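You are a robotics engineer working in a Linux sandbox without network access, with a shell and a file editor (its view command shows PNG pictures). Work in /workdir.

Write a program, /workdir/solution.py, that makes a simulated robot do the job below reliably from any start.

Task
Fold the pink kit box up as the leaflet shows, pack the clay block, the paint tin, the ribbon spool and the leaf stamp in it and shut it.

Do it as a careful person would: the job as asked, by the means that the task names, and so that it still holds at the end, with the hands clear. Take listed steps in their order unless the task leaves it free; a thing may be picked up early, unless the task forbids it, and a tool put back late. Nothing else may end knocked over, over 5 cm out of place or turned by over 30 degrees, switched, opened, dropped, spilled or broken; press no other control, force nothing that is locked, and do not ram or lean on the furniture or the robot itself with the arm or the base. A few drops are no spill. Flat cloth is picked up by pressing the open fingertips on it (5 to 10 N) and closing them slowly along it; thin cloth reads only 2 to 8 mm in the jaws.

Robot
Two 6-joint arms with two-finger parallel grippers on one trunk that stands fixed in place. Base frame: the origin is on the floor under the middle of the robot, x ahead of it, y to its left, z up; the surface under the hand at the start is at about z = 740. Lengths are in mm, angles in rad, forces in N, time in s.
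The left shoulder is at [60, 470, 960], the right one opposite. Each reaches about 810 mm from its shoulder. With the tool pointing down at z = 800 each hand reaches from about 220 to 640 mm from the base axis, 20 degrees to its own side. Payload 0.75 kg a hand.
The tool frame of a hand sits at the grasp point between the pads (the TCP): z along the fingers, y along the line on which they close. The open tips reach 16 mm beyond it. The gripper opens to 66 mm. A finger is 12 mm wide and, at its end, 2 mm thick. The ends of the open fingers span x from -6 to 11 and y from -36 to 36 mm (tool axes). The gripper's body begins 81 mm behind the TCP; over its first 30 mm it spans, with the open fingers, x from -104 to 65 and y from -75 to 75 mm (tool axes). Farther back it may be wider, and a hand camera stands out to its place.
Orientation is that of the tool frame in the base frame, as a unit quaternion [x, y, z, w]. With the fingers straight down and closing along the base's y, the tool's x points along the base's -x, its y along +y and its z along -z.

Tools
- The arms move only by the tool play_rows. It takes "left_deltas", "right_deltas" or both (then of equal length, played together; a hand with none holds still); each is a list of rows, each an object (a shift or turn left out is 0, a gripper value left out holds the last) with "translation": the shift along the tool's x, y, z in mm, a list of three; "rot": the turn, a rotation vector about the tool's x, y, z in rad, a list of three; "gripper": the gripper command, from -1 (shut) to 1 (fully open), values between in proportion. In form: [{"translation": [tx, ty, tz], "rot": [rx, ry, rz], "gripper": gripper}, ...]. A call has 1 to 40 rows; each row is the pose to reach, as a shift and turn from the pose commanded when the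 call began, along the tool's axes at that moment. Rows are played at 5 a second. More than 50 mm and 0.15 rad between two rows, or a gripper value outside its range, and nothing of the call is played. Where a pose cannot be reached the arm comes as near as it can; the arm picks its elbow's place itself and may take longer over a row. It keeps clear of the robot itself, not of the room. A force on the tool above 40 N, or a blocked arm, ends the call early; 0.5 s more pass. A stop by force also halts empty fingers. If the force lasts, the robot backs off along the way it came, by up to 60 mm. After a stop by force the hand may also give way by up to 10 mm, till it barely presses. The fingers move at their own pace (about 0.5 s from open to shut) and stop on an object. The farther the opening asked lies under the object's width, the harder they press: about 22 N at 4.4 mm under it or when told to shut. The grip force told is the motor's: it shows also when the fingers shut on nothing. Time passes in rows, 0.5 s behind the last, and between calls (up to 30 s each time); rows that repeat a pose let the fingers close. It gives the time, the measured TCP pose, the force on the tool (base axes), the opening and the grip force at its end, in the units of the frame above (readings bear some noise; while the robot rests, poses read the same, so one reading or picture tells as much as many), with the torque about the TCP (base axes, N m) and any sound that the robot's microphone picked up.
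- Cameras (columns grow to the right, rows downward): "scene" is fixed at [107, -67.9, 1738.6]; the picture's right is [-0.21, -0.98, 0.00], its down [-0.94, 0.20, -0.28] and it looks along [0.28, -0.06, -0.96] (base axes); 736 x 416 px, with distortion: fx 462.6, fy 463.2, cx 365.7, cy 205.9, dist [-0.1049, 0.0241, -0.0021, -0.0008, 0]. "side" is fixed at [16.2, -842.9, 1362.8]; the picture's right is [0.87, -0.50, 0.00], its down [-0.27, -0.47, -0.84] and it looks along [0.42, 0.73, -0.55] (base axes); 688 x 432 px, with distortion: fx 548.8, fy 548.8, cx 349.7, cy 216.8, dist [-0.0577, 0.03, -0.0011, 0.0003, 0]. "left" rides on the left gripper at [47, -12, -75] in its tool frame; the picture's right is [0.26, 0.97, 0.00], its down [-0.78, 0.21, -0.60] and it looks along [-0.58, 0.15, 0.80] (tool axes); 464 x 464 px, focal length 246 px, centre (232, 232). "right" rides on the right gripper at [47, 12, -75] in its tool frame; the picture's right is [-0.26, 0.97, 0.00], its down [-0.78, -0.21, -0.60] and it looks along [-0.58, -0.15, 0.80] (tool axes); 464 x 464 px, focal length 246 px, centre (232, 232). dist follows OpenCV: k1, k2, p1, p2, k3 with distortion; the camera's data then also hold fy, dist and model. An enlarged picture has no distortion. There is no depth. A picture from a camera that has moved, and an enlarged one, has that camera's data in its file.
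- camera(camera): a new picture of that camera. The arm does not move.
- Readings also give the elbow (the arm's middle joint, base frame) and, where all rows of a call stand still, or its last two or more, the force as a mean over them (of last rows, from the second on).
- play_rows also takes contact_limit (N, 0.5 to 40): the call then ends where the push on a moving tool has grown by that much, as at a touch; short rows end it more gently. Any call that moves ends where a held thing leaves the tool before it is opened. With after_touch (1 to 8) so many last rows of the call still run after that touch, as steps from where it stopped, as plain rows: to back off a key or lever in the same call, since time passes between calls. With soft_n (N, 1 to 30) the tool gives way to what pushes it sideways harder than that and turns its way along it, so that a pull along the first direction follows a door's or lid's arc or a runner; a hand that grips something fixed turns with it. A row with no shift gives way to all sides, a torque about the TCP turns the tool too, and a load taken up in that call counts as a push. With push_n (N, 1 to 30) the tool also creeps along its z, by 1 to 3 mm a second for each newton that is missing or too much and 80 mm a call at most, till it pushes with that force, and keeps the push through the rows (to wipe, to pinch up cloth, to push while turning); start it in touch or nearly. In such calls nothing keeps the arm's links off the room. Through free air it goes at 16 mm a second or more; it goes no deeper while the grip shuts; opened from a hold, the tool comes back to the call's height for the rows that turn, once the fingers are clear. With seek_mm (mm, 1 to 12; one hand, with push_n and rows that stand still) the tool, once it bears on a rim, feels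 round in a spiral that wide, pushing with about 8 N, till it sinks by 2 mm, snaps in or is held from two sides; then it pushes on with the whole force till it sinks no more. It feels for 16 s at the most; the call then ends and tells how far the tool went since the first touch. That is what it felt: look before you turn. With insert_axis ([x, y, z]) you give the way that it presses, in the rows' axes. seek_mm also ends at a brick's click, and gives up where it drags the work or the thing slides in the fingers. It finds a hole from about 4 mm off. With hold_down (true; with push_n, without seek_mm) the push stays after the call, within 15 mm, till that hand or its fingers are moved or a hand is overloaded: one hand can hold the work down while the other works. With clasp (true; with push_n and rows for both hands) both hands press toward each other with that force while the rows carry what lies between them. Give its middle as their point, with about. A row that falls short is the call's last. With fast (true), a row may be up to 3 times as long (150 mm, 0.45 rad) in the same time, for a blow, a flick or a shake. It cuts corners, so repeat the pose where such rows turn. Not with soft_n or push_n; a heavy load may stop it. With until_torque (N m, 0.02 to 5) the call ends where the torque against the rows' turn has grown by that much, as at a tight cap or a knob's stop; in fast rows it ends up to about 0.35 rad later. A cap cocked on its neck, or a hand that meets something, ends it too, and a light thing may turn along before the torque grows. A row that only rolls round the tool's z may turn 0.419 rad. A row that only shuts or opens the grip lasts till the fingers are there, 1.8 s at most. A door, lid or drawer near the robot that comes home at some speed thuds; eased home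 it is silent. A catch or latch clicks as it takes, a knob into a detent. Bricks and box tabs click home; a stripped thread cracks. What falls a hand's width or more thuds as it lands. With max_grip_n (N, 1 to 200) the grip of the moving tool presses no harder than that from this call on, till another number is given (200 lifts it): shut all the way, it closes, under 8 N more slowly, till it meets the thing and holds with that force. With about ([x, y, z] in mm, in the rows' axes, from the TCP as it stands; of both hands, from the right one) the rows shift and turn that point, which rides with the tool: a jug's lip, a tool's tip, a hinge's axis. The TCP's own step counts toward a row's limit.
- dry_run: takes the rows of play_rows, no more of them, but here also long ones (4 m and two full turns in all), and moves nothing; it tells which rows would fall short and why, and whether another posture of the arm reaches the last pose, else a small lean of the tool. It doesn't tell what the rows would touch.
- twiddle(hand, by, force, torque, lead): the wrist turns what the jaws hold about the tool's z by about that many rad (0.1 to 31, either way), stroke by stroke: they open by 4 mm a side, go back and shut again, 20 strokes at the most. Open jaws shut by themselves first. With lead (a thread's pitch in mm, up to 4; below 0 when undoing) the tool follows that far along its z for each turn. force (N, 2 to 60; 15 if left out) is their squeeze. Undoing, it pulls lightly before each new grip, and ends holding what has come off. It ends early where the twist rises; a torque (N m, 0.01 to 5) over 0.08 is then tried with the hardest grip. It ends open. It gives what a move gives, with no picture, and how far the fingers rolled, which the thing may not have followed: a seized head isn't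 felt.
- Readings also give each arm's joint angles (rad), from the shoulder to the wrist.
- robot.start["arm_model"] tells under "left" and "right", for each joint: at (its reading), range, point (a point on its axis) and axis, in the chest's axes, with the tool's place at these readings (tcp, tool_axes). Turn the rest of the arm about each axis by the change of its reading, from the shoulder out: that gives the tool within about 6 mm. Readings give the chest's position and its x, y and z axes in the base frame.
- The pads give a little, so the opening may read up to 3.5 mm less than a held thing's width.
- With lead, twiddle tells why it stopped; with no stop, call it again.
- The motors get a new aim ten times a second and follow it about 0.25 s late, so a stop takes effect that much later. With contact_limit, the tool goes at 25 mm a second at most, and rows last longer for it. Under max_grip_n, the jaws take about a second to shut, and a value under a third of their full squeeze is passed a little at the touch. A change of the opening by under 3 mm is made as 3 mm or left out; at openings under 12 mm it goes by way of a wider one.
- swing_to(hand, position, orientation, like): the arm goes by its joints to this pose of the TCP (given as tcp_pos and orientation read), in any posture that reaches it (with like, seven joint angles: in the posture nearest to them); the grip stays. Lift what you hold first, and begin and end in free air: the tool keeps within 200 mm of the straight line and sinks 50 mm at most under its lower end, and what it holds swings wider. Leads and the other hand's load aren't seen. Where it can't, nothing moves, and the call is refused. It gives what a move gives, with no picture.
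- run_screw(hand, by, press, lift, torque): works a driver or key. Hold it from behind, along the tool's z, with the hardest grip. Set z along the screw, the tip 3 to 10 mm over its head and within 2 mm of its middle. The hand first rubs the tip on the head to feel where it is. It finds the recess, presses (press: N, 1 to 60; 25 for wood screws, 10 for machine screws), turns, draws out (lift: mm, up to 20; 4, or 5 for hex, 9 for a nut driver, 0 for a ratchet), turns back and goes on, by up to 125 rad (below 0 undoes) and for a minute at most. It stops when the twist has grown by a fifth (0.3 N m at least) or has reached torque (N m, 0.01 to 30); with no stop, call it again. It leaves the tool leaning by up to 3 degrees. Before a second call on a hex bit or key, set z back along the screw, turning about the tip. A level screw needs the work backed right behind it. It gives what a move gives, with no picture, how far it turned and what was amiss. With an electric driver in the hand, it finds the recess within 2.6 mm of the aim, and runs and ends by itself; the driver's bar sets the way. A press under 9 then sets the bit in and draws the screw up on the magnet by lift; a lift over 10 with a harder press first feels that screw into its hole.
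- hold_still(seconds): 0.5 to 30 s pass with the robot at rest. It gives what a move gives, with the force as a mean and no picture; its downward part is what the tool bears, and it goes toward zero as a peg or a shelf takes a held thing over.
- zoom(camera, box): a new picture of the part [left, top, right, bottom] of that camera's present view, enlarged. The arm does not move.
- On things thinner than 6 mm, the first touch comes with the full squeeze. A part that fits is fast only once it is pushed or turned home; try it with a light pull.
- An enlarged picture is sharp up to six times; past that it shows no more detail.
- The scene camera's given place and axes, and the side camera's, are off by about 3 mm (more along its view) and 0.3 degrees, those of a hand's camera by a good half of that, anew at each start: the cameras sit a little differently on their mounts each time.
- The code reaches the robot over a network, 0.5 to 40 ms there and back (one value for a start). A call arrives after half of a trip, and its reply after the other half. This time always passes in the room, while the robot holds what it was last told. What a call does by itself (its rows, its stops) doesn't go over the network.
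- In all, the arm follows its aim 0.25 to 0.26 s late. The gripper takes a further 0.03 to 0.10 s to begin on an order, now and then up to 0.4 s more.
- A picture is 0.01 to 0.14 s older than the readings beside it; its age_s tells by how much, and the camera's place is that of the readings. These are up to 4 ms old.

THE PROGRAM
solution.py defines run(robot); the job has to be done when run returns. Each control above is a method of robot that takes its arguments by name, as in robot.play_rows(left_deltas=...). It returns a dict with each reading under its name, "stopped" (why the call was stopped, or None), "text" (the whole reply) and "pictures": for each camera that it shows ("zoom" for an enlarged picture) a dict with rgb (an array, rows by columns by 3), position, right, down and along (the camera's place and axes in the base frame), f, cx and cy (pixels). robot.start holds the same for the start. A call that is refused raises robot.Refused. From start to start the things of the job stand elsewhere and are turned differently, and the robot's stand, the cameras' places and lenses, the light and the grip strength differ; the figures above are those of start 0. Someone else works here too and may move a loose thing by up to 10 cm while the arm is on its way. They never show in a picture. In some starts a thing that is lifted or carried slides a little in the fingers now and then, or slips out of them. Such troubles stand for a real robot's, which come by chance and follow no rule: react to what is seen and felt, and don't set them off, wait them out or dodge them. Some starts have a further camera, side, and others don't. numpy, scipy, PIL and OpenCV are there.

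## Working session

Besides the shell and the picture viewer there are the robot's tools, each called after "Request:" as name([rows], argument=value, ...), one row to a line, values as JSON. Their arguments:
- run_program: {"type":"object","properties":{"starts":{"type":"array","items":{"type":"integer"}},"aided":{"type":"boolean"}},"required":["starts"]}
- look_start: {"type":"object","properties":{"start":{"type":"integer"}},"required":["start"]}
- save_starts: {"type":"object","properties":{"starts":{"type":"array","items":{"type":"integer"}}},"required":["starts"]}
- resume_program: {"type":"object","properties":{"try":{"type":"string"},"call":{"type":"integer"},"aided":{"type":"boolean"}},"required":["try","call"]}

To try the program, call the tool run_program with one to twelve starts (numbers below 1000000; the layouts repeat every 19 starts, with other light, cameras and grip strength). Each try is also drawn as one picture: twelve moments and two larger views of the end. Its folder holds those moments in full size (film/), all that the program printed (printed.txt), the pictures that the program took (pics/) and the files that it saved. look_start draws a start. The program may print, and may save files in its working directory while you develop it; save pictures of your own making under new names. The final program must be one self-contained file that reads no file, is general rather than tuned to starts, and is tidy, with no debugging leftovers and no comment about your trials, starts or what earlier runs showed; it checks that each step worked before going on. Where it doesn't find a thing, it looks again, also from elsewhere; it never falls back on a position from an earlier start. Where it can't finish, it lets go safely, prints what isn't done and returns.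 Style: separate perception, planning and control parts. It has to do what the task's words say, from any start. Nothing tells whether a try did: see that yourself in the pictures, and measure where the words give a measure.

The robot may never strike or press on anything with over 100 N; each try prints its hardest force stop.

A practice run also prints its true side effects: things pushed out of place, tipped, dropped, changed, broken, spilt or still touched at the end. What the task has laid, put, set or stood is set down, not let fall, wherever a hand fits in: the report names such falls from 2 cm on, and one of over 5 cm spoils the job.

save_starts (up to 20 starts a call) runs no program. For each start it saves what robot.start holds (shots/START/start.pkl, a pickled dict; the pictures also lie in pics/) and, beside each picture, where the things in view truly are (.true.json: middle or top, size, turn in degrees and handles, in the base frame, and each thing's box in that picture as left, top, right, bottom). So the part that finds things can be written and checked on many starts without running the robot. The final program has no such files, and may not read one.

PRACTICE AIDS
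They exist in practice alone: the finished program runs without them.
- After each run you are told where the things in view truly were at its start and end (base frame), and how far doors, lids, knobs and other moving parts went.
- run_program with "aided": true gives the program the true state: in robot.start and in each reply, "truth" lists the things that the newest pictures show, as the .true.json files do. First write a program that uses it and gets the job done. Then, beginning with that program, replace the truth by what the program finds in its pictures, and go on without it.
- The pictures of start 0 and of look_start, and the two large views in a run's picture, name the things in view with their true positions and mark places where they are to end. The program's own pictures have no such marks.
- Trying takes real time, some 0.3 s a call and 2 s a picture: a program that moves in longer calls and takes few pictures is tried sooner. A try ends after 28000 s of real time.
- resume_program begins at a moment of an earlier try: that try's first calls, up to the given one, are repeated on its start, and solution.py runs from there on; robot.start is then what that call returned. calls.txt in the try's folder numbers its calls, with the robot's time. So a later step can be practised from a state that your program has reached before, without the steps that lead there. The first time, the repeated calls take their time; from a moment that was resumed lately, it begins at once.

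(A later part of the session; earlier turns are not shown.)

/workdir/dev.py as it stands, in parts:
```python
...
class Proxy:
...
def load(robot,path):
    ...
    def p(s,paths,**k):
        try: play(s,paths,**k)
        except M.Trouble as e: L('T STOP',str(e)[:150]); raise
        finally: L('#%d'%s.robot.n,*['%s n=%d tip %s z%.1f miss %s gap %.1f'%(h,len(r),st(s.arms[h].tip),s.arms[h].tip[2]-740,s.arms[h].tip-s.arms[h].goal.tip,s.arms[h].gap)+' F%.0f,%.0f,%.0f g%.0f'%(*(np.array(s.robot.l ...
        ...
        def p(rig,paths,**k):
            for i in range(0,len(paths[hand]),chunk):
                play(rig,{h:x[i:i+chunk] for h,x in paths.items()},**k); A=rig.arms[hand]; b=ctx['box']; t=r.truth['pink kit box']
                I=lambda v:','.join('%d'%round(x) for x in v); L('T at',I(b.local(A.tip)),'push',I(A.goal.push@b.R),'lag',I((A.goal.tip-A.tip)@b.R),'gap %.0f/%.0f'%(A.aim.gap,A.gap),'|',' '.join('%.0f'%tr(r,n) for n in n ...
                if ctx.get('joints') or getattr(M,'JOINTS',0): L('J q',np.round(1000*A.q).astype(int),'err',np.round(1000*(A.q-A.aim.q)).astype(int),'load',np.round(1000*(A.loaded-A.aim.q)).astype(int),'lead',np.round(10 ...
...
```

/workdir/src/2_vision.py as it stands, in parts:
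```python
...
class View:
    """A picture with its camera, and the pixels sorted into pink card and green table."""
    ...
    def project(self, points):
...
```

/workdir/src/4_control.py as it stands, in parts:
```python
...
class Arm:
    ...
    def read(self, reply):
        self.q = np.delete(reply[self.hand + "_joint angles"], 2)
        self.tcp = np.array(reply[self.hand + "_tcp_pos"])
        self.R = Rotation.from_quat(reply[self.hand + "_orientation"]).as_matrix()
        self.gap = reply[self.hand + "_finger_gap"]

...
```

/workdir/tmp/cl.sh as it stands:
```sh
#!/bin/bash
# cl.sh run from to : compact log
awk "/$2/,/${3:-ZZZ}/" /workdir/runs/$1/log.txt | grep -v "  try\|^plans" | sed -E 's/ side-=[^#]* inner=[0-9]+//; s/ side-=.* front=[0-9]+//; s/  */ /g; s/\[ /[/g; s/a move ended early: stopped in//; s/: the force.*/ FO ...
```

```bash
cd /workdir && cat src/3_belief.py
```

```text
def table_grid(middle, reach, spacing, z):
    """A square of points at the level z; rows run along x and columns along y."""
    offsets = np.arange(-round(reach / spacing), round(reach / spacing) + 1) * spacing
    return np.stack(np.meshgrid(middle[0] + offsets, middle[1] + offsets, [z], indexing="ij"), -1)[:, :, 0]


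TABLE_MIDDLE = on_table(250, 380)


def find_box(view, box, twist):
    """Search the whole table for a box that is folded like this one, and turned from it by `twist` at most."""
    spacing, half = 4.0, 95
    grid = table_grid(TABLE_MIDDLE, 620, spacing, TABLE_Z)
    evidence = view.sample(view.pink.astype(np.float32) - view.green, grid)
    best = (-np.inf, box)
    for yaw in box.yaw + np.arange(-twist, twist, 4):
        shape = np.zeros((2 * half + 1,) * 2, np.float32)
        for outline in box.moved(box.x, box.y, yaw).outlines().values():
            shadow = view.origin + (outline - view.origin) * (TABLE_Z - view.origin[2]) / (outline - view.origin)[:, 2:]
            cv2.fillPoly(shape, [np.round((shadow - box.origin)[:, 1::-1] / spacing + half).astype(np.int32)], 1.0)
        _, score, _, (column, row) = cv2.minMaxLoc(cv2.matchTemplate(evidence, shape, cv2.TM_CCORR))
        if score > best[0]:
            best = (score, box.moved(*grid[row + half, column + half, :2], yaw))
    return best[1]


# ---- the things and the leaflet in a picture

PINK = (2.37, 1.52, 1.9)  # the card's colour as a multiple of the table's
LIKE = 0.75               # the likeness from which a thing counts as found
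SHADOW_WIDTH = 18


def balanced(view):
    """The picture's colours as multiples of the table's nearby, with the pink card made to look like table."""
    if view.green.sum() + view.pink.sum() < 2000:
        raise Trouble("a picture shows neither the table nor the box")
    colours = view.smooth / np.median(np.vstack([view.smooth[view.green], view.smooth[view.pink] / PINK]), 0)
    light, share = (cv2.GaussianBlur(np.float32(layer), (0, 0), SHADOW_WIDTH * view.focal[0] / (view.origin[2] - TABLE_Z))
                    for layer in (colours.mean(2) * view.green, view.green))
    colours *= ((share + 0.02) / (light + 0.02))[..., None]
    colours[view.pink] = 1.0
    colours[colours.max(2) < 0.8] = 0.8
    return colours.astype(np.float32)


def drawing(kind, yaw, spacing):
    """A thing's top, with a strip of table around it."""
    local = table_grid((0, 0), np.hypot(*kind.size[:2]) / 2 + 4 - 3 * kind.round, spacing, 0.0) @ turn(UP, yaw)
    picture = np.ones(local.shape, np.float32)
    for shape, length, width, offset, colour in kind.patches:
        x, y = np.abs(local[..., 0]), np.abs(local[..., 1] - offset)
        outside = (np.maximum(x - length / 2, y - width / 2) if shape == "box"
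                   else (np.hypot(x / length, y / width) - 0.5) * width)
        cover = np.clip(0.5 - outside / max(spacing, 2), 0, 1)[..., None]
        picture += cover * (colour - picture)
    return picture


def find_thing(view, name, middle, reach, floor):
    """The best likeness of a thing within reach of a point, and how like it is, up to 1."""
    kind, colours = KINDS[name], balanced(view)
    yaws = np.arange(0, 360, 12)
    for spacing in (3.0, 1.0):
        grid = table_grid(middle, reach + max(kind.size), spacing, floor + kind.size[2])
        top_view, found = view.sample(colours, grid, outside=1.0), []
        for yaw in [0] if kind.round else yaws:
            pattern = drawing(kind, yaw, spacing)
            scores = cv2.matchTemplate(top_view, pattern, cv2.TM_CCOEFF_NORMED)
            gain = cv2.matchTemplate(top_view, pattern, cv2.TM_CCOEFF) / (pattern.var((0, 1)).sum() * len(pattern) ** 2)
            _, score, _, (column, row) = cv2.minMaxLoc(scores * np.clip(gain / 0.45, 0, 1))
            found.append((score, yaw, *grid[row + len(pattern) // 2, column + len(pattern) // 2, :2]))
        score, yaw, *middle = max(found)
        reach, yaws = 0, yaw + np.arange(-10, 11, 2)
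    return Thing(name, np.array([*middle, floor]), yaw), score


def find_edge(view):
    """How far across the table its left edge lies."""
    acrosses = np.arange(60.0, 300.0, 2.0)
    grid = np.array([[on_table(along, across) for along in np.arange(240, WALL - 20, 4.0)] for across in acrosses])
    table = view.sample(view.green | view.pink, grid).mean(1)
    return acrosses[np.argmin(np.cumsum(table - table.max() / 3))]


def brink(edge):
    """Points that stand for the drop beside the table."""
    return np.array([on_table(along, across, 2) for along in np.arange(0, WALL, 6) for across in edge + 3 - np.arange(0, 60, 8)])


def find_leaflet(view, edge):
    """Points on the leaflet, which leans back from its foot line; none where it is not seen."""
    grid = table_grid(TABLE_MIDDLE, 520, 4.0, TABLE_Z)
    colours = view.sample(balanced(view), grid)
    paper = (colours.min(2) > 1.35) & (grid @ ALONG < WALL - 40) & (grid @ ACROSS > edge + 200)
    labels, count = ndimage.label(ndimage.binary_opening(ndimage.binary_fill_holes(paper), iterations=2))
    sizes = np.bincount(labels.ravel(), minlength=2)
    if count == 0 or sizes[1:].max() < 1000:
        return NOTHING
    shadow = grid[labels == 1 + sizes[1:].argmax()]
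    backs = [turn(UP, angle) @ ACROSS for angle in np.arange(-30, 30.5, 0.5)]
    back = max(backs, key=lambda way: np.sum(shadow @ way < np.min(shadow @ way) + 16))
    foot = shadow[shadow @ back < np.min(shadow @ back) + 16]
    side = np.cross(UP, back)
    corner = TABLE_Z * UP + np.min(foot @ back) * back + np.max(foot @ side) * side
    rise = np.cos(LEAFLET_LEAN) * UP + np.sin(LEAFLET_LEAN) * back
    return np.array([corner - a * side + b * rise for a in range(-6, 430, 12) for b in range(0, 301, 12)])


# ---- what all pictures so far have shown

CLEARLY = 60  # a difference in misfit that is more than noise


def hand_error(hand, q, faults):
    """How a hand truly stands against its reading: a shift, and a turn about the TCP.

    The faults are the joints' zero offsets, the sag of shoulder and elbow, and a fixed shift and turn.
    """
    read = forward(hand, q)
    sag = -faults[6:8] * read.jacobian[2, 1:3] / 500
    true = forward(hand, q + faults[:6] + np.r_[0, sag, 0, 0, 0])
    return np.r_[true.tcp - read.tcp, rotvec(true.R @ read.R.T)] + faults[8:]


class Belief:
    """One Gaussian over the arms' faults, the cameras' mounts, and the box's place and folds."""

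    ARM = np.r_[np.radians([1.3, 0.6, 0.6, 4, 1.5, 4, 0.4, 0.4]), 3, 3, 3, np.radians([0.4] * 3)]
    HAND_MOUNT = np.r_[1.8, 1.8, 1.8, np.radians([0.2] * 3)]
    SCENE_MOUNT = np.r_[3, 3, 6, np.radians([0.3] * 3)]
    NOISE = {"scene": np.r_[0.5, 0.5, 0.5, np.radians([0.02] * 3)],
             **dict.fromkeys(HANDS, np.r_[0.8, 0.8, 0.8, np.radians([0.15] * 3)])}

    def __init__(self):
        spreads = {"left": self.ARM, "right": self.ARM, "left camera": self.HAND_MOUNT,
                   "right camera": self.HAND_MOUNT, "scene camera": self.SCENE_MOUNT,
                   "box": np.ones(3), **{name: [0.2] for name in PANELS}}
        ends = np.cumsum([len(spread) for spread in spreads.values()])
        self.index = {key: np.arange(end - len(spread), end) for (key, spread), end in zip(spreads.items(), ends)}
        self.mean = np.zeros(ends[-1])
        self.cov = np.diag(np.concatenate(list(spreads.values())) ** 2)

    def reset(self, key, value, spread):
        index = self.index[key]
        self.mean[index] = value
        self.cov[index], self.cov[:, index] = 0.0, 0.0
        self.cov[index, index] = np.square(spread)

    def expect(self, box, spread):
        self.reset("box", [box.x, box.y, box.yaw], [spread, spread, spread / 3])

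    def know(self, folds):
        """Take these folds as given; the box's place was fitted to others, and is the less certain."""
        for name, angle in folds.items():
            self.reset(name, angle, 0.4)
            self.loosen("box", [1.5, 1.5, 0.3])

    def loosen(self, key, spread):
        self.cov[self.index[key], self.index[key]] += np.square(spread)

    def spread(self, key):
        return np.sqrt(self.cov[self.index[key], self.index[key]])

    @property
    def box(self):
        return Box(*self.mean[self.index["box"]], {name: self.mean[self.index[name][0]] for name in PANELS})

    def hand_error(self, hand, q):
        return hand_error(hand, q, self.mean[self.index[hand]])

    def camera_error(self, camera, q, state):
        mount = state[self.index[camera + " camera"]]
        if camera not in HANDS:
            return mount
        return hand_error(camera, q, state[self.index[camera]]) + (mount.reshape(2, 3) @ forward(camera, q).R.T).ravel()

    def corrected(self, shot):
        return shot.view.shifted(shot.pivot, self.camera_error(shot.camera, shot.q, self.mean))

    def observe(self, shot):
        """Learn from the box's outline in a picture, if that fits. Gives the fit."""
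        loose = [name for name in PANELS if self.spread(name)[0] > 0.5]
        index = np.concatenate([self.index[key] for key in ["box"] + loose])

        def unknowns(state):
            return np.r_[self.camera_error(shot.camera, shot.q, state), state[index]]

        expected, angles = unknowns(self.mean), self.box.angles
        H = np.column_stack([(unknowns(self.mean + step) - expected) / 1e-4 for step in np.eye(len(self.mean)) * 1e-4])
        prior = H @ self.cov @ H.T + np.diag(np.r_[self.NOISE[shot.camera], [0.01] * 3, [0.7] * len(loose)] ** 2)

        def place(values):
            values = expected + values
            return Box(*values[6:9], angles | dict(zip(loose, values[9:]))), shot.view.shifted(shot.pivot, values[:6])

        fit = fit_outline(shot.view, place, prior)
        if fit.good:
            gain = self.cov @ H.T @ np.linalg.inv(prior)
            self.mean += gain @ fit.values
            self.cov -= gain @ (prior - np.linalg.inv(np.linalg.inv(prior) + fit.information)) @ gain.T
        return fit

    def choose(self, shots, guesses, twist=0):
        """Go on with the first guess about the folds, or with one that explains the pictures clearly better.

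        With a twist, the box is searched for anew. Says whether it fitted in all the pictures.
        """
        trials = []
        for folds in guesses:
            trial = copy.deepcopy(self)
            for name, angle in folds.items():
                trial.reset(name, angle, 12)
            if twist:
                trial.expect(find_box(trial.corrected(shots[0]), trial.box, twist), 8)
            fitted = [trial.observe(shot).good for shot in shots]
            cost = sum(misfit(trial.corrected(shot), trial.box) for shot in shots)
            trials.append((cost + CLEARLY * bool(trials), all(fitted), trial))
        _, fitted, trial = min(trials, key=lambda entry: entry[0])
        self.mean, self.cov = trial.mean, trial.cov
        return fitted


Shot = namedtuple("Shot", "camera view q pivot")  # a view, with the joints and TCP as read if it is a hand's


class Scene:
    """What is known of the table: its edge, the box, the four things and the leaflet."""

    def __init__(self):
        self.belief, self.edge, self.leaflet = Belief(), None, NOTHING
        self.loose, self.packed = {}, {}  # the things outside the tray, and those in it in the box's axes
        self.most_twist = 180             # how far the box may be turned from how it was last seen

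    @property
    def box(self):
        return self.belief.box

    @property
    def things(self):
        box = self.box
        return self.loose | {name: Thing(name, box.at(*thing.foot), thing.yaw + box.yaw) for name, thing in self.packed.items()}

    def forget(self, name):
        self.loose.pop(name, None)
        self.packed.pop(name, None)

    def note(self, thing):
        box = self.box
        self.forget(thing.name)
        if box.angles["inner"] > 80 and box.room_left(thing) > 0:
            self.packed[thing.name] = Thing(thing.name, box.local(thing.foot), thing.yaw - box.yaw)
        else:
            self.loose[thing.name] = thing

    def fixtures(self):
        return np.vstack([self.leaflet, brink(self.edge)]) if self.edge else self.leaflet

    def obstacles(self, without=None):
        return np.vstack([self.fixtures()] + [thing.cloud() for name, thing in self.things.items() if name != without])

    def take_in(self, shot, guesses):
        """Learn from a picture of the whole table. Says whether the box was found."""
        if not (self.belief.choose([shot], guesses) or self.belief.choose([shot], guesses, self.most_twist)):
            return False
        view, self.most_twist = self.belief.corrected(shot), 60
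        self.edge = self.edge or find_edge(view)
        if not len(self.leaflet):
            self.leaflet = find_leaflet(view, self.edge)
        self.note_things(view, TABLE_MIDDLE, 400)
        return True

    def note_things(self, view, middle, reach):
        """Find each thing where it was, or else within reach of a point. One that is hidden keeps its place."""
        lost = [name for name in KINDS if name not in self.things]
        for name, thing in self.things.items():
            seen, likeness = find_thing(view, name, thing.foot, 9, thing.foot[2])
            if likeness > LIKE:
                self.note(seen)
                continue
            lost.append(name)
            covered = name in self.packed and self.box.angles["back"] + self.box.angles["lid"] > 60
            if not covered and view.sample(view.pink | view.green, thing.cloud()).mean() > 0.7:
                self.forget(name)
        for seen, likeness in sorted((find_thing(view, name, middle, reach, TABLE_Z) for name in lost), key=lambda f: -f[1]):
            others = [thing for name, thing in self.things.items() if name != seen.name]
            on_the_table = seen.foot @ ALONG > -20 and seen.foot @ ACROSS > self.edge - 10
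            if likeness > LIKE and on_the_table and all(np.linalg.norm(seen.foot - other.foot) > 30 for other in others):
                self.note(seen._replace(foot=np.r_[seen.foot[:2], self.box.floor(seen.foot)]))

    def shows(self, shot, folds):
        """Whether a picture shows these creases bent about so far, rather than lying as they did."""
        view, box = self.belief.corrected(shot), self.box

        def least(parts):
            return min(misfit(view, box.bent({name: box.angles[name] + part * (angle - box.angles[name])
                                              for name, angle in folds.items()})) for part in parts)

        return least((0.6, 0.8, 1.0, 1.2)) < least((0.0, 0.15, 0.3)) + CLEARLY
```

```bash
cd /workdir && grep -n "KINDS" -A22 src/1_geometry.py | sed -n 1,70p; sed -n 1,75p src/2_vision.py
```

```text
282:KINDS = {
283-    "clay block": Kind((75, 50, 18), False, 6, [("box", 75, 50, 0, WHITE), ("box", 75, 9, 20.5, BLUE)]),
284-    "paint tin": Kind((46, 46, 19), True, 12, [("oval", 46, 46, 0, BLUE), ("oval", 35, 35, 0, WHITE)]),
285-    "ribbon spool": Kind((52, 52, 18), True, 8, [("oval", 52, 52, 0, WHITE), ("oval", 48, 48, 0, YELLOW)]),
286-    "leaf stamp": Kind((50, 34, 19), False, 12, [("box", 50, 34, 0, (2.0, 1.55, 1.3)),
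287-                                                 ("oval", 37, 20, 0, (0.9, 1.2, 0.85))]),
288-}
289-
290-
291-class Thing(namedtuple("Thing", "name foot yaw")):
292-    """One of the things to pack; foot is the middle of its underside."""
293-
294-    @property
295-    def kind(self):
296:        return KINDS[self.name]
297-
298-    @property
299-    def radius(self):
300-        length, width, _ = self.kind.size
301-        return (length if self.kind.round else np.hypot(length, width)) / 2
302-
303-    def cloud(self):
304-        length, width, height = self.kind.size
305-        angles = np.linspace(0, 2 * np.pi, 32, endpoint=False)
306-        rim = np.c_[np.cos(angles), np.sin(angles)]
307-        if not self.kind.round:
308-            rim /= np.abs(rim).max(1, keepdims=True)
309-        local = np.vstack([np.c_[rim * scale * [length / 2, width / 2], np.full(len(rim), z)]
310-                           for scale, z in ((1, 3), (1, height / 2), (1, height), (0.5, height))])
311-        return self.foot + local @ turn(UP, self.yaw).T

# ====================================================================== perception


class View:
    """A picture with its camera, and the pixels sorted into pink card and green table."""

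    def __init__(self, picture):
        self.rgb = picture["rgb"]
        self.origin = np.array(picture["position"], float)
        self.axes = np.column_stack([picture["right"], picture["down"], picture["along"]])
        self.focal = np.array([picture["f"], picture.get("fy") or picture["f"]])
        self.centre = np.array([picture["cx"], picture["cy"]])
        self.dist = np.zeros(5) if picture.get("dist") is None else np.array(picture["dist"], float)
        self.smooth = cv2.GaussianBlur(self.rgb.astype(np.float32), (0, 0), 0.9)
        red, green, blue = np.moveaxis(np.log(self.smooth + 3), 2, 0)
        magenta, bright = red + blue - 2 * green, self.smooth.max(2)
        self.pink = (magenta > 0.17) & (red - green > 0.2) & (bright > 50)
        self.green = (magenta < -0.14) & (red - green < 0.06) & (blue - green < -0.05) & (bright > 30)

    def hide(self, points):
        """Count the pixels of a convex body neither as card nor as table."""
        covered = np.zeros(self.pink.shape, np.uint8)
        cv2.fillConvexPoly(covered, cv2.convexHull(np.round(self.project(points)).astype(np.int32)), 1)
        self.pink, self.green = self.pink & (covered == 0), self.green & (covered == 0)

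    def shifted(self, pivot, error):
        """The same picture with its camera moved by an error: a shift, and a turn about the pivot."""
        view, R = copy.copy(self), spin(error[3:])
        view.origin, view.axes = pivot + error[:3] + R @ (self.origin - pivot), R @ self.axes
        return view

    def project(self, points):
        d = (np.asarray(points) - self.origin) @ self.axes
        xy = d[..., :2] / np.maximum(d[..., 2:], 1.0)
        if self.dist.any():
            k1, k2, p1, p2, k3 = self.dist
            x, y = xy[..., 0], xy[..., 1]
            r2 = np.minimum(x * x + y * y, 1.2)
            g = 1 + r2 * (k1 + r2 * (k2 + r2 * k3))
            xy = np.stack([x * g + 2 * p1 * x * y + p2 * (r2 + 2 * x * x),
                           y * g + p1 * (r2 + 2 * y * y) + 2 * p2 * x * y], -1)
        return self.centre + self.focal * xy

    def depth(self, points):
        return (np.asarray(points) - self.origin) @ self.axes[:, 2]

    def hit(self, pixels, z):
        """Where the rays through these pixels meet the level z."""
        xy = (np.asarray(pixels, float).reshape(-1, 2) - self.centre) / self.focal
        if self.dist.any():
            xy = cv2.undistortPoints(xy[:, None], np.eye(3), self.dist)[:, 0]
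        rays = np.c_[xy, np.ones(len(xy))] @ self.axes.T
        return self.origin + rays * ((z - self.origin[2]) / np.minimum(rays[:, 2:], -1e-3))

    def sample(self, layer, points, outside=0):
        """The values of an image layer at points of the room."""
        pixel = np.floor(self.project(points)).astype(int)
        size = np.array(layer.shape[1::-1])
        seen = np.all((pixel >= 0) & (pixel < size), -1) & (self.depth(points) > 10)
        pixel = np.clip(pixel, 0, size - 1)
        values = layer[pixel[..., 1], pixel[..., 0]]
        values[~seen] = outside
        return values

    def card_edges(self):
        """Pixels where pink card ends over the table, and the normals there."""
        red = self.smooth[..., 0] - self.smooth[..., 1]
        kernel = np.ones((7, 7), np.uint8)
        level = red - (cv2.dilate(red, kernel) + cv2.erode(red, kernel)) / 2
        near = ((ndimage.distance_transform_edt(~self.pink) < 2.5)
                & (ndimage.distance_transform_edt(~self.green) < 5))
        points = []
        for step in ((0, 1), (1, 0)):
            here = level[:level.shape[0] - step[0], :level.shape[1] - step[1]]
```

```bash
cd /workdir && grep -H "packing the things\|setting the" runs/0[5-7]*/printed.txt | grep -v "not to be found" | cut -c1-190; sed -n 372,384p runs/074_start104/calls.txt | cut -c1-200; ls runs/074_start104/film runs/074_start104/pics | tr '\n' ' ' | cut -c1-3000
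```

```text
runs/059_start0/printed.txt:setting the leaf stamp aside: the leaf stamp is not in the grip
runs/059_start1/printed.txt:setting the paint tin aside: a move ended early: stopped in row 6 (left hand): the held thing left the tool; the commanded pose is now the measured one
runs/059_start5/printed.txt:setting the clay block aside: the clay block is not in the grip
runs/062_start1/printed.txt:packing the things: a move ended early: stopped in row 5 (left hand): the held thing left the tool; the commanded pose is now the measured one
runs/062_start6/printed.txt:packing the things: the ribbon spool is not in the grip
runs/064_start10/printed.txt:setting the clay block aside: a move ended early: stopped in row 6 (left hand): the held thing left the tool; the commanded pose is now the measured one
runs/064_start5/printed.txt:setting the paint tin aside: the paint tin is not in the grip
runs/065_start6/printed.txt:setting the clay block aside: the clay block is not in the grip
runs/067_start7/printed.txt:packing the things: the paint tin is not where it was seen
runs/067_start7/printed.txt:packing the things: the paint tin is not where it was seen
runs/067_start7/printed.txt:packing the things: the paint tin is not where it was seen
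runs/067_start7/printed.txt:packing the things: the paint tin is not where it was seen
runs/067_start7/printed.txt:packing the things: the paint tin is not where it was seen
runs/067_start7/printed.txt:packing the things: the paint tin is not where it was seen
runs/067_start7/printed.txt:packing the things: the paint tin is not where it was seen
runs/067_start7/printed.txt:packing the things: the paint tin is not where it was seen
runs/067_start7/printed.txt:packing the things: the paint tin is not where it was seen
runs/067_start7/printed.txt:packing the things: the paint tin is not where it was seen
runs/067_start7/printed.txt:packing the things: the paint tin is not where it was seen
runs/067_start7/printed.txt:packing the things: the paint tin is not where it was seen
runs/067_start7/printed.txt:packing the things: the paint tin is not where it was seen
runs/067_start7/printed.txt:packing the things did not work
runs/067_start8/printed.txt:packing the things: the leaf stamp is not in the grip
runs/067_start8/printed.txt:packing the things: no hand can take the leaf stamp to its place
runs/067_start8/printed.txt:packing the things: no hand can take the leaf stamp to its place
runs/067_start8/printed.txt:packing the things: no hand can take the leaf stamp to its place
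runs/067_start8/printed.txt:packing the things: no hand can take the leaf stamp to its place
runs/067_start8/printed.txt:packing the things: no hand can take the leaf stamp to its place
runs/067_start8/printed.txt:packing the things: no hand can take the leaf stamp to its place
runs/067_start8/printed.txt:packing the things: no hand can take the leaf stamp to its place
runs/067_start8/printed.txt:packing the things: no hand can take the leaf stamp to its place
runs/067_start8/printed.txt:packing the things: no hand can take the leaf stamp to its place
runs/067_start8/printed.txt:packing the things: no hand can take the leaf stamp to its place
runs/067_start8/printed.txt:packing the things did not work
runs/068_start2/printed.txt:setting the paint tin aside: the paint tin is not where it was seen
runs/074_start100/printed.txt:setting the paint tin aside: the paint tin is not in the grip
runs/074_start100/printed.txt:setting the leaf stamp aside: the leaf stamp is not in the grip
runs/074_start100/printed.txt:setting the leaf stamp aside: the leaf stamp is not in the grip
runs/074_start100/printed.txt:setting the leaf stamp aside: the leaf stamp is not in the grip
runs/074_start100/printed.txt:setting the leaf stamp aside: the leaf stamp is not in the grip
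runs/074_start100/printed.txt:setting the leaf stamp aside: the leaf stamp is not in the grip
runs/074_start104/printed.txt:packing the things: a move ended early: stopped in row 5 (right hand): the held thing left the tool; the commanded pose is now the measured one
runs/074_start104/printed.txt:packing the things did not work
runs/074_start105/printed.txt:packing the things: the ribbon spool is not in the grip
runs/074_start106/printed.txt:setting the ribbon spool aside: the ribbon spool is not in the grip
runs/074_start106/printed.txt:setting the ribbon spool aside: the ribbon spool is not in the grip
372 920.2 s camera
373 925.8 s play_rows
374 925.8 s camera
375 927.8 s play_rows
376 931.0 s play_rows
377 932.1 s play_rows
378 934.1 s play_rows
379 936.0 s play_rows
380 936.0 s camera
381 936.9 s swing_to
382 940.2 s play_rows
383 940.2 s camera
384 944.8 s play_rows
runs/074_start104/film: 00_0s.png 01_704s.png 02_1030s.png 03_1178s.png 04_1263s.png 05_1339s.png 06_1390s.png 07_1444s.png 08_1485s.png 09_1518s.png 10_1547s.png 11_1570s.png  runs/074_start104/pics: 000_left.json 000_left.png 000_right.json 000_right.png 000_scene.json 000_scene.png 000_side.json 000_side.png 006_scene.json 006_scene.png 009_left.json 009_left.png 011_left.json 011_left.png 014_left.json 014_left.png 016_left.json 016_left.png 019_scene.json 019_scene.png 021_right.json 021_right.png 024_right.json 024_right.png 026_right.json 026_right.png 029_right.json 029_right.png 031_scene.json 031_scene.png 034_left.json 034_left.png 044_scene.json 044_scene.png 047_left.json 047_left.png 058_scene.json 058_scene.png 062_left.json 062_left.png 070_scene.json 070_scene.png 074_right.json 074_right.png 079_right.json 079_right.png 087_left.json 087_left.png 088_right.json 088_right.png 092_scene.json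 092_scene.png 096_left.json 096_left.png 100_left.json 100_left.png 107_left.json 107_left.png 108_right.json 108_right.png 111_scene.json 111_scene.png 115_right.json 115_right.png 121_left.json 121_left.png 122_right.json 122_right.png 125_scene.json 125_scene.png 128_left.json 128_left.png 134_left.json 134_left.png 135_right.json 135_right.png 138_scene.json 138_scene.png 141_left.json 141_left.png 148_scene.json 148_scene.png 151_left.json 151_left.png 156_left.json 156_left.png 160_left.json 160_left.png 161_right.json 161_right.png 164_scene.json 164_scene.png 167_left.json 167_left.png 168_right.json 168_right.png 223_left.json 223_left.png 224_right.json 224_right.png 229_scene.json 229_scene.png 230_scene.json 230_scene.png 232_left.json 232_left.png 236_left.json 236_left.png 240_left.json 240_left.png 242_scene.json 242_scene.png 245_right.json 245_right.png 251_left.json 251_left.png 252_right.json 252_right.png 256_scene.json 256_scene.png 258_left.json 258_left.png 262_scene.json 262_scene.png 265_left.json 265_left.png 271_left.json 271_left.png 272_right.json 272_right.png 275_scene.json 275_scene.png 278_right.json 278_right.png 283_right.json 283_right.png 285_right.json 285_right.png 289_left.json 289_left.png 290_right.json 290_right.png 293_scene.json 293_scene.png 296_right.json 296_right.png 303_left.json 303_left.png 304_right.json 304_right.png 307_scene.json 307_scene.png 310_left.json 310_left.png 314_left.json 314_left.png 318_left.json 318_left.png 319_right.json 319_right.png 323_scene.json 323_scene.png 326_right.json 326_right.png 330_right.json 330_right.png 334_left.json 334_left.png 335_right.json 335_right.png 338_scene.json 338_scene.png 341_right.json 341_right.png 345_right.json 345_right.png 349_left.json 349_left.png 350_right.json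 350_right.png 353_scene.json 353_scene.png 355_left.json 355_left.png 359_scene.json 359_scene.png 362_right.json 362_right.png 369_left.json 369_left.png 370_right.json 370_right.png 373_scene.json 373_scene.png 375_left.json 375_left.png 380_left.json 380_left.png 383_left
```

```bash
cd /workdir && ls runs/074_start104/pics | grep png | sed -n '100,125p' | tr '\n' ' '; sed -n 368,392p runs/074_start104/calls.txt | tr '\n' ';'; head -3 runs/074_start104/calls.txt; cat sheet.py
```

```text
383_left.png 385_scene.png 387_left.png 392_left.png 395_left.png 397_scene.png 399_right.png 404_right.png 407_right.png 409_scene.png 411_right.png 417_right.png 420_scene.png 422_right.png 424_scene.png 426_left.png 428_scene.png 430_right.png 432_scene.png 434_left.png 436_scene.png 438_left.png 440_scene.png 442_right.png 444_scene.png 445_scene.png 368 914.2 s play_rows;369 916.7 s play_rows;370 916.7 s camera;371 920.2 s play_rows;372 920.2 s camera;373 925.8 s play_rows;374 925.8 s camera;375 927.8 s play_rows;376 931.0 s play_rows;377 932.1 s play_rows;378 934.1 s play_rows;379 936.0 s play_rows;380 936.0 s camera;381 936.9 s swing_to;382 940.2 s play_rows;383 940.2 s camera;384 944.8 s play_rows;385 944.8 s camera;386 948.8 s play_rows;387 948.8 s camera;388 955.0 s play_rows;389 955.0 s camera;390 960.4 s play_rows;391 960.4 s camera;392 965.2 s play_rows;1 0.8 s swing_to
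2 1.6 s swing_to
3 3.7 s play_rows
import sys,glob,os
from PIL import Image, ImageDraw
run=sorted(glob.glob('runs/*'+(sys.argv[1] if sys.argv[1]!='-' else '')+'*'))[-1] if not os.path.isdir(sys.argv[1]) else sys.argv[1]
fs=[f for f in sorted(glob.glob(run+'/pics/*.png')) if not os.path.basename(f).startswith('000')]
sel=eval('fs'+sys.argv[2]) if len(sys.argv)>2 else fs
H=int(sys.argv[3]) if len(sys.argv)>3 else 380
ims=[]
for f in sel:
    im=Image.open(f).convert('RGB'); im=im.resize((im.width*H//im.height,H)); ImageDraw.Draw(im).text((3,3),os.path.basename(f)[:-4],fill='yellow'); ims.append(im)
rows=[[]]
for im in ims:
    if sum(i.width for i in rows[-1])+im.width>1560: rows.append([])
    rows[-1].append(im)
W=Image.new('RGB',(max(sum(i.width for i in r) for r in rows),H*len(rows)))
for k,r in enumerate(rows):
    x=0
    for im in r: W.paste(im,(x,k*H)); x+=im.width
W.save('tmp/a.png'); print(run,len(fs))
```

```bash
cd /workdir && python3 sheet.py runs/074_start104 '[109:113]' 380 && python3 - <<'E'
import glob
print([f.split('/')[-1] for f in sorted(glob.glob('/workdir/runs/074_start104/pics/*.png'))[4+107:4+114]])
E
```

```text
runs/074_start104 238
['420_scene.png', '422_right.png', '424_scene.png', '426_left.png', '428_scene.png', '430_right.png', '432_scene.png']
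```

View /workdir/tmp/a.png

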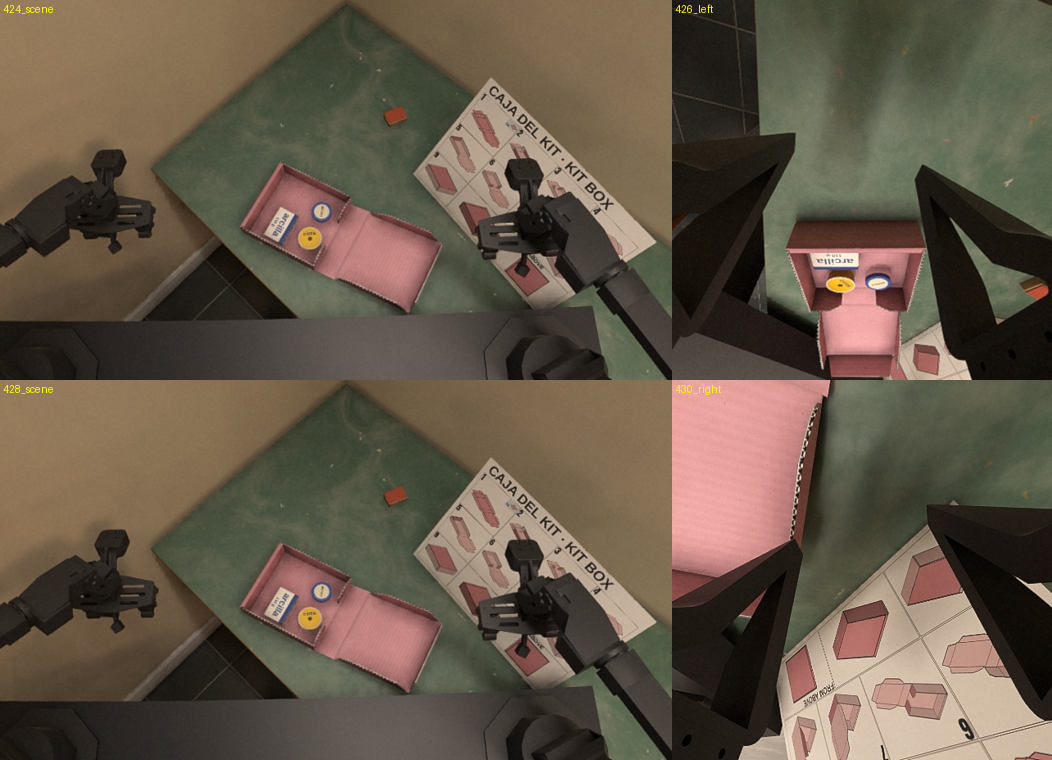

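```bash
cd /workdir && python3 sheet.py runs/074_start104 '[105:107]' 464; grep -n "transfer\|STOP" runs/062_start1/log.txt | cut -c1-150; grep -A3 -B6 "STOP.*row 5" runs/062_start1/log.txt | cut -c1-140 | tail -12;  grep -A3 -B6 "STOP.*row 6" runs/064_start10/log.txt runs/059_start1/log.txt -h | cut -c1-140 | head -30
```

```text
runs/074_start104 238
46:transfer clay block [392.1 225.1] -> [548. 185.] left (90, 0, 0, 1) -30
62:transfer paint tin [361.  359.5] -> [548. 269.] left (210, 0, 30, 1) 60
78:transfer ribbon spool [206.9 503.7] -> [224. 533.] right (240, 0, 0, 1) 0
324:T STOP a move ended early: stopped in row 1 (left hand): the held thing left the tool; the commanded pose is now the measured one
328:T STOP a move ended early: stopped in row 2 (left hand): the held thing left the tool; the commanded pose is now the measured one
688:transfer clay block [548.7 181.5] -> [295.1 261.2] left (90, 0, 0, 1) -105
707:transfer paint tin [545.9 265.5] -> [253.4 345.5] left (90, 0, -30, 1) 301
713:T STOP a move ended early: stopped in row 5 (left hand): the held thing left the tool; the commanded pose is now the measured one
725:transfer paint tin [512.6 274.7] -> [253.4 345.7] left (30, 0, -30, 1) 361
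744:transfer ribbon spool [221.9 536.5] -> [227.9 280.1] right (120, 0, 0, 1) 361
764:transfer leaf stamp [325.  510.1] -> [330.  329.8] right (180, 0, -30, 1) -8
transfer paint tin [545.9 265.5] -> [253.4 345.5] left (90, 0, -30, 1) 301
#361 left n=9 tip [545.5 265.7] z79.7 miss [-0.  -0.4  0.7] gap 65.9 side-=89 side+=89 frontE-=90 frontE+=90 backE-=93 backE+=93 front=90 to
thing paint tin 25 [547.3 266.9] 0 0.88
#363 left n=7 tip [549.4 268. ] z7.0 miss [ 2.3  0.7 -0. ] gap 65.9 side-=89 side+=89 frontE-=90 frontE+=90 backE-=93 backE+=93 front=90 top
#364 left n=4 tip [550.4 270.4] z7.8 miss [ 4.7 -0.3  0.8] gap 44.8 side-=89 side+=89 frontE-=90 frontE+=90 backE-=93 backE+=93 front=90 top
#365 left n=3 tip [548.9 264.3] z32.7 miss [-0.7  2.9 -4.3] gap 44.8 side-=89 side+=89 frontE-=90 frontE+=90 backE-=93 backE+=93 front=90 to
T STOP a move ended early: stopped in row 5 (left hand): the held thing left the tool; the commanded pose is now the measured one
#366 left n=11 tip [452.3 308. ] z65.8 miss [-0.1 -0.1 -0. ] gap 16.7 side-=89 side+=89 frontE-=90 frontE+=90 backE-=93 backE+=93 front=90 t
#367 left n=5 tip [450.9 311.8] z98.3 miss [ 1.7 -3.6 12.5] gap 29.0 side-=89 side+=89 frontE-=90 frontE+=90 backE-=93 backE+=93 front=90 to
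  try left 209 0.91 sur 0.5 misfit 24 [ 0.2 -1.5 -0.5  0.   0.   0.  -0. ] 
transfer clay block [382.2 235. ] -> [548. 185.] left (90, 0, 0, 1) -30
#26 left n=11 tip [381.7 235.1] z75.3 miss [-0.3 -0.4 -0.7] gap 66.1 F-2,10,-0 g0 
thing clay block 25 [382.2 237.9] 298 0.77
#28 left n=7 tip [381.3 237.2] z2.8 miss [-1.1 -0.2 -1.2] gap 66.1 F1,-2,3 g0 
#29 left n=4 tip [381.1 236.3] z0.7 miss [-1.8  0.3 -3.3] gap 49.8 F-2,3,5 g6 
#30 left n=3 tip [381.1 237.3] z33.1 miss [-1.2 -0.4 -0.9] gap 49.8 F-0,-1,-5 g7 
T STOP a move ended early: stopped in row 6 (left hand): the held thing left the tool; the commanded pose is now the measured one
#31 left n=7 tip [515.9 201.7] z42.5 miss [ 0.4 -0.7  0.1] gap 30.2 F-1,2,-0 g0 
#32 left n=6 tip [517.8 207.9] z87.0 miss [ 5.8 -2.9 13. ] gap 42.0 F-1,-0,-3 g0 
#34 left n=14 tip [438.   28.9] z170.5 miss [ 0.2 -0.7  0.5] gap 66.1 F4,-6,-0 g0 
--
transfer paint tin [361.  359.5] -> [548. 269.] left (210, 0, 30, 1) 60
#36 left n=19 tip [359.7 360.5] z77.9 miss [-0.2 -1.6 -1.1] gap 65.9 
thing paint tin 25 [360.3 361.6] 0 0.93
#38 left n=7 tip [358.9 361.4] z6.6 miss [-1.2 -0.8 -0.4] gap 65.9 
#39 left n=4 tip [358.4 362.8] z6.9 miss [-0.5 -2.2 -0.1] gap 44.9 
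#40 left n=3 tip [358.2 359. ] z33.0 miss [-3.3  0.3 -4. ] gap 44.9 
T STOP a move ended early: stopped in row 6 (left hand): the held thing left the tool; the commanded pose is now the measured one
#41 left n=44 tip [384.3 351. ] z32.9 miss [-0.2  0.5 -0.2] gap 15.4 
#42 left n=7 tip [384.6 354.7] z89.0 miss [ 2.8 -2.4 15. ] gap 27.9 
#44 left n=15 tip [440.1  27. ] z171.1 miss [0.3 2.1 1.1] gap 65.8 
```

View /workdir/tmp/a.png

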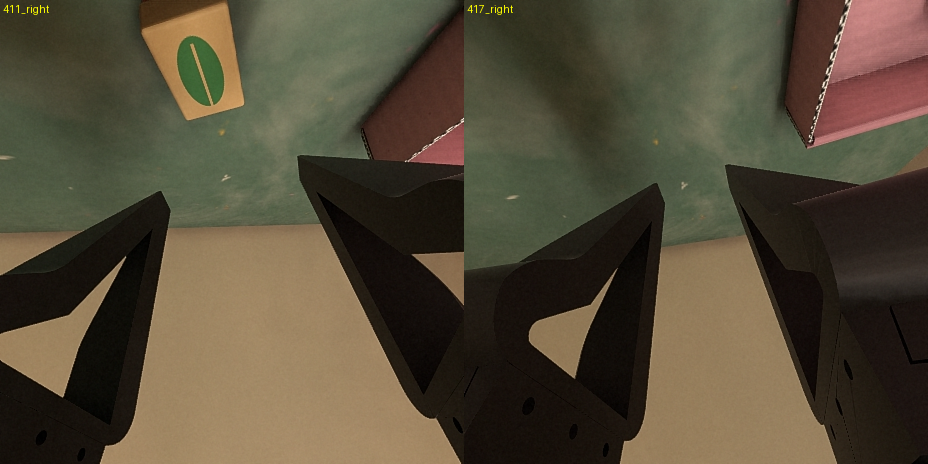

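```bash
cd /workdir && cat > tmp/t_rub.py <<'E'
import sys,json,glob
exec(open('/workdir/dev.py').read())
from PIL import Image
def pic(f):
    d=json.load(open(f[:-4]+'.json')); d['rgb']=np.array(Image.open(f).convert('RGB')); return d
if __name__=='__main__':
  for s in range(100,110):
    out=[]
    for cam in ('scene','left','right'):
        fs=sorted(glob.glob(f'runs/074_start{s}/pics/*_{cam}.png')); a=[];n=[]
        for f in fs[3::6]:
            v=View(pic(f)); r,g,b=np.moveaxis(np.log(v.smooth+3),2,0)
            if v.green.sum()<500 or v.pink.sum()<2000: continue
            c=np.median((b-g)[v.green]); a.append(np.percentile((b-g)[v.pink]-c,[0.5,3,50])); n.append(c)
        out.append('%s cast %.2f min %s med %s'%(cam,np.median(n),np.round(100*np.min(a,0)),np.round(100*np.median(a,0))))
    print(s,*out)
  v=View(pic('runs/074_start104/pics/424_scene.png')); r,g,b=np.moveaxis(np.log(v.smooth+3),2,0); p=v.project([[665,-251,759]])[0].astype(int); print(p,v.smooth[p[1],p[0]],(b-g)[p[1],p[0]]-np.median((b-g)[v.green]),v.pink[p[1],p[0]], np.median(v.smooth[v.green],0))
E
python3 tmp/t_rub.py; cat runs/074_start104/pics/424_scene.json | cut -c1-400
```

```text
100 scene cast -0.21 min [-16.   9.  19.] med [-11.  13.  21.] left cast -0.23 min [-11.  -4.   4.] med [10. 13. 21.] right cast -0.23 min [-0.  1. 19.] med [10. 13. 21.]
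101 scene cast -0.21 min [ 7. 11. 19.] med [ 9. 11. 19.] left cast -0.19 min [ 4.  8. 20.] med [10. 15. 21.] right cast -0.19 min [ 6. 10. 19.] med [ 9. 12. 21.]
102 scene cast -0.24 min [10. 12. 20.] med [10. 12. 20.] left cast -0.23 min [ 5. 12. 20.] med [11. 14. 21.] right cast -0.24 min [ 0.  2. 18.] med [12. 14. 20.]
103 scene cast -0.23 min [10. 12. 19.] med [11. 13. 20.] left cast -0.25 min [ 8. 13. 20.] med [13. 16. 21.] right cast -0.25 min [ 6.  7. 19.] med [ 7. 10. 20.]
104 scene cast -0.24 min [-15.  12.  21.] med [-14.  12.  21.] left cast -0.22 min [-5. -2. 20.] med [ 5.  9. 20.] right cast -0.24 min [ 2.  6. 12.] med [ 5.  9. 21.]
105 scene cast -0.20 min [-30. -23.  18.] med [-28. -19.  21.] left cast -0.16 min [-8. -6.  2.] med [11. 13. 21.] right cast -0.21 min [-5.  6. 18.] med [ 9. 14. 21.]
106 scene cast -0.18 min [-26. -14.  19.] med [-24.   5.  19.] left cast -0.20 min [ 6. 12. 20.] med [11. 14. 22.] right cast -0.20 min [ 6.  7. 20.] med [ 6. 10. 20.]
107 scene cast -0.19 min [11. 12. 21.] med [11. 13. 21.] left cast -0.16 min [ 2.  5. 18.] med [10. 14. 21.] right cast -0.16 min [ 1.  8. 18.] med [ 9. 12. 20.]
108 scene cast -0.21 min [ 6. 11. 20.] med [11. 13. 21.] left cast -0.25 min [ 3.  7. 20.] med [10. 14. 21.] right cast -0.21 min [ 1.  7. 18.] med [ 6.  9. 20.]
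109 scene cast -0.22 min [ 7. 13. 21.] med [12. 14. 21.] left cast -0.26 min [-7. -5. 16.] med [ 9. 12. 21.] right cast -0.25 min [ 9. 12. 19.] med [10. 15. 22.]
[432 125] [142.   59.4  39.4] -0.1474719 True [79.4 86.  67.4]
{"position": [75.9, -86.6, 1766.3], "right": [-0.0256, -0.9997, 0.0], "down": [-0.9294, 0.0238, -0.3683], "along": [0.3682, -0.0094, -0.9297], "f": 517.4, "cx": 365.7, "cy": 205.9, "fy": 518.0, "dist": [-0.1049, 0.0241, -0.0021, -0.0008, 0], "model": "radial", "age_s": 0.023}
```

```bash
cd /workdir && sed -n 225,283p src/1_geometry.py; sed -n 100,196p src/2_vision.py | grep -n "^def \|^[A-Z]"
```

```text
        for name, panel in PANELS.items():
            R, t = frames.get(panel.parent, (self.R, self.origin))
            bend = turn([panel.outward[1], -panel.outward[0], 0], self.angles[name])
            frames[name] = (R @ bend, t + R @ (panel.hinge - bend @ panel.hinge))
        return frames

    def outlines(self):
        return {name: np.c_[PANELS[name].outline, np.full(len(PANELS[name].outline), CARD / 2)] @ R.T + t
                for name, (R, t) in self.frames().items()}

    def crease(self, name):
        """The middle of a panel's hinge, the way out of it when flat, and the way that it folds."""
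        panel = PANELS[name]
        R, t = self.frames()[panel.parent]
        return R @ panel.hinge + t, R @ panel.outward, R[:, 2]

    def floor(self, point):
        """The level on which a thing lies here: the card or the table."""
        cloud = self.cloud()
        flat = cloud[cloud[:, 2] < TABLE_Z + CARD]
        return TABLE_Z + CARD * (cdist([point[:2]], flat[:, :2]).min() < 8)

    def room_left(self, thing):
        """How far a thing stays inside the part of the tray that the lid's wings and flap leave free."""
        u, v, _ = self.local(thing.cloud()).T
        return min(u.min() + 87, 73 - u.max(), 80 - np.abs(v).max())

    def cloud(self):
        return np.vstack([SURFACES[name] @ R.T + t for name, (R, t) in self.frames().items()])


def box_on_table(along, across, yaw, folds=None):
    return Box(*on_table(along, across)[:2], yaw, folds)


def twist_to(box, goal):
    return (goal.yaw - box.yaw + 180) % 360 - 180


def between(box, goal, part):
    return box.moved(*(box.origin + part * (goal.origin - box.origin))[:2], box.yaw + part * twist_to(box, goal))


def surface_samples(outline, spacing=9.0):
    low, high = outline.min(0), outline.max(0)
    grid = itertools.product(*(np.r_[a, steps(a, b, spacing)] for a, b in zip(low, high)))
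    polygon = outline.astype(np.float32)
    return np.array([(u, v, CARD / 2) for u, v in grid if cv2.pointPolygonTest(polygon, (u, v), True) > -4])


SURFACES = {name: surface_samples(panel.outline) for name, panel in PANELS.items()}

# ---- the things to pack: size, the grip that each takes, and its top as patches of colour.
# A patch is (shape, length, width, sideways offset, colour as a multiple of the table's).

WHITE, BLUE, YELLOW = (2.3, 2.0, 2.3), (0.72, 0.8, 1.4), (2.4, 1.7, 0.3)
Kind = namedtuple("Kind", "size round grip patches")
KINDS = {
    "clay block": Kind((75, 50, 18), False, 6, [("box", 75, 50, 0, WHITE), ("box", 75, 9, 20.5, BLUE)]),
1:SLOTS = [np.array([(83, 29.5 * s), (87.5, 29.5 * s), (87.5, 66 * s), (83, 66 * s)]) for s in (1, -1)]
2:RIMS = {name: [rim_samples(panel.outline)] for name, panel in PANELS.items()}
3:RIMS["base"] += [(points, -normals) for points, normals in map(rim_samples, SLOTS)]
6:def shown_faces(view, box):
12:def silhouette(view, box):
21:def misfit(view, box):
28:def contour(view, box):
46:def edge_in_picture(view, points, tangents):
59:def fit_outline(view, place, prior, scales=(14, 9, 5, 3, 2, 1.2, 0.9, 0.9)):
```

```bash
cd /workdir && for s in 100 105 106; do echo == $s; cat runs/074_start$s/printed.txt | cut -c1-200; done; W=110 tmp/cl.sh 074_start106 'transfer ribbon' 'STAGE side+' | grep -v "^chose\|^look" | head -48
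```

```text
== 100
setting the paint tin aside: the paint tin is not in the grip
shutting the lid: the box is not to be seen
shutting the lid: a move ended early: stopped in row 16 (right hand): the force on the tool passed its limit at 40 N (the readings are from after the stop); the commanded pose is now the measured one
setting the leaf stamp aside: the leaf stamp is not in the grip
setting the leaf stamp aside: the leaf stamp is not in the grip
setting the leaf stamp aside: the leaf stamp is not in the grip
setting the leaf stamp aside: the leaf stamp is not in the grip
setting the leaf stamp aside: the leaf stamp is not in the grip
shutting the lid: the box would not be moved into place
shutting the lid did not work
FAILED in shut #539 t=1270 box [299.1 296. ] 62.6 err [-0.2 -0.8 -0.4] back=37/42 lid=58/52 flap=76/74 backE+=92/93 wing+=94/87 wing-=90/87
== 105
packing the things: the ribbon spool is not in the grip
shutting the lid: the lid does not go down
shutting the lid: a move ended early: stopped in row 6 (left hand): the held thing left the tool; the commanded pose is now the measured one
finished
== 106
setting the ribbon spool aside: the ribbon spool is not in the grip
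setting the ribbon spool aside: the ribbon spool is not in the grip
folding the flap: a move ended early: stopped in row 12 (right hand): the force on the tool passed its limit at 44 N (the readings are from after the stop); the commanded pose is now the measured one
finished
transfer ribbon spool [230 508. ] -> [188. 198.] R (330, 0, 0, 1) 60
#54 R [231 506] z75 miss [-0 1 -0] gap 66 F-9,6,1 g0 B[70 401 155. ] 
thing ribbon spool 25 [230 510] 0 0.80
#56 R [229 511] z4 miss [0 -1 0] gap 66 F-0,-0,7 g0 B[70 401 155. ] 
#57 R [229 508] z4 miss [-1 1. 0] gap 57 F-1,2,10 g7 B[72 403 155. ] 
#58 R [232. 510] z36 miss [1 0 2] gap 38 F3,-2,-3 g0 B[70. 400 156. ] 
#59 R [187 197] z42 miss [-0 0 -1] gap 0 F11,1,-2 g3 B[70. 400 156. ] 
#60 R [186 197] z2 miss [-1 -0 -1] gap 0 F4,-0,13 g2 B[70. 400 156. ] 
#61 R [187 196] z75 miss [-1 0 -0] gap 60 F0,0,-4 g0 B[70. 400 156. ] 
#62 R [-85 451] z239 miss [-1 0 -0] gap 65 F6,-3,1 g0 B[70. 400 156. ] 
thing clay block 9 [547 190] 348 0.94
thing paint tin 9 [452 163] 0 0.92
thing leaf stamp 9 [307 514] 204 0.90
thing ribbon spool 9 [204 171] 0 0.01
thing ribbon spool 400 [230 507] 0 0.76
transfer ribbon spool [230 507] -> [188. 198.] R (330, 0, 0, 1) 60
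#64 R [230 506] z75 miss [-0 0 -0] gap 65 F-8,5,2 g0 B[70. 400 156. ] 
thing ribbon spool 25 [229 508. ] 0 0.78
#66 R [229 507] z4 miss [-0 0 0] gap 65 F0,-1,6 g0 B[70. 400 156. ] 
#67 R [229 505] z4 miss [-1 1 0] gap 59 F-1,2,9 g7 B[70 401 155. ] 
#68 R [229 504] z73 miss [-0 0 -0] gap 65 F-0,-0,-4 g0 B[69 398 156. ] 
#69 R [-85 451] z240 miss [-1 -0. 0. ] gap 65 F6,-4,1 g0 B[69 398 156. ] 
thing clay block 9 [547 190] 350 0.94
thing paint tin 9 [452 163] 0 0.92
thing leaf stamp 9 [307 514] 204 0.90
thing ribbon spool 9 [230 504] 0 0.75
thing ribbon spool 400 [230 504] 0 0.75
transfer ribbon spool [229 508. ] -> [188. 198.] R (330, 0, 0, 1) 60
#71 R [229 508] z75 miss [0 0. -0] gap 65 F-9,5,2 g0 B[69 398 156. ] 
thing ribbon spool 25 [228 505] 0 0.72
#73 R [229 504] z4 miss [-0 0 0] gap 65 F1,-2,5 g0 B[69 398 156. ] 
#74 R [229 501] z4 miss [-2 3 0] gap 58 F-2,1,9 g6 B[70. 399 156. ] 
#75 R [229 500] z74 miss [-0 1 0] gap 66 F-0,-0,-4 g0 B[68 396 157. ] 
#76 R [-86 452] z240 miss [-1 -1 0] gap 66 F5,-4,1 g0 B[68 396 157. ] 
thing clay block 9 [547 190] 350 0.94
thing paint tin 9 [452 163] 0 0.92
thing leaf stamp 9 [307 514] 204 0.90
thing ribbon spool 9 [229 499] 0 0.74
thing ribbon spool 400 [229 499] 0 0.74
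transfer ribbon spool [228 505] -> [212. 530.] R (270, 0, 0, 1) 0
#78 R [229 505] z76 miss [0 1 0] gap 66 F-9,6,1 g0 B[68 396 157. ] 
thing ribbon spool 25 [228 501] 0 0.87
#80 R [228 500] z3 miss [-1. 0 -0] gap 66 F1,-1,2 g0 B[68 396 157. ] 
#81 R [228 499] z1 miss [-1 1. -2] gap 51 F2,-2,9 g7 B[68 396 157. ] 
#82 R [229 500. ] z33 miss [-0 1 -1. ] gap 50 F-1,1,-4 g7 B[67 395 157. ] 
#83 R [212 530] z42 miss [0 -0 -1] gap 50 F8,-6,-4 g7 B[67 395 157. ] 
#84 R [210 530] z1 miss [-1 -1 -2] gap 51 F-1,-1,5 g8 B[67 395 157. ] 
#85 R [211 530] z76 miss [0. -1 0] gap 60 F-0,0,-4 g0 B[67 395 157. ] 
```

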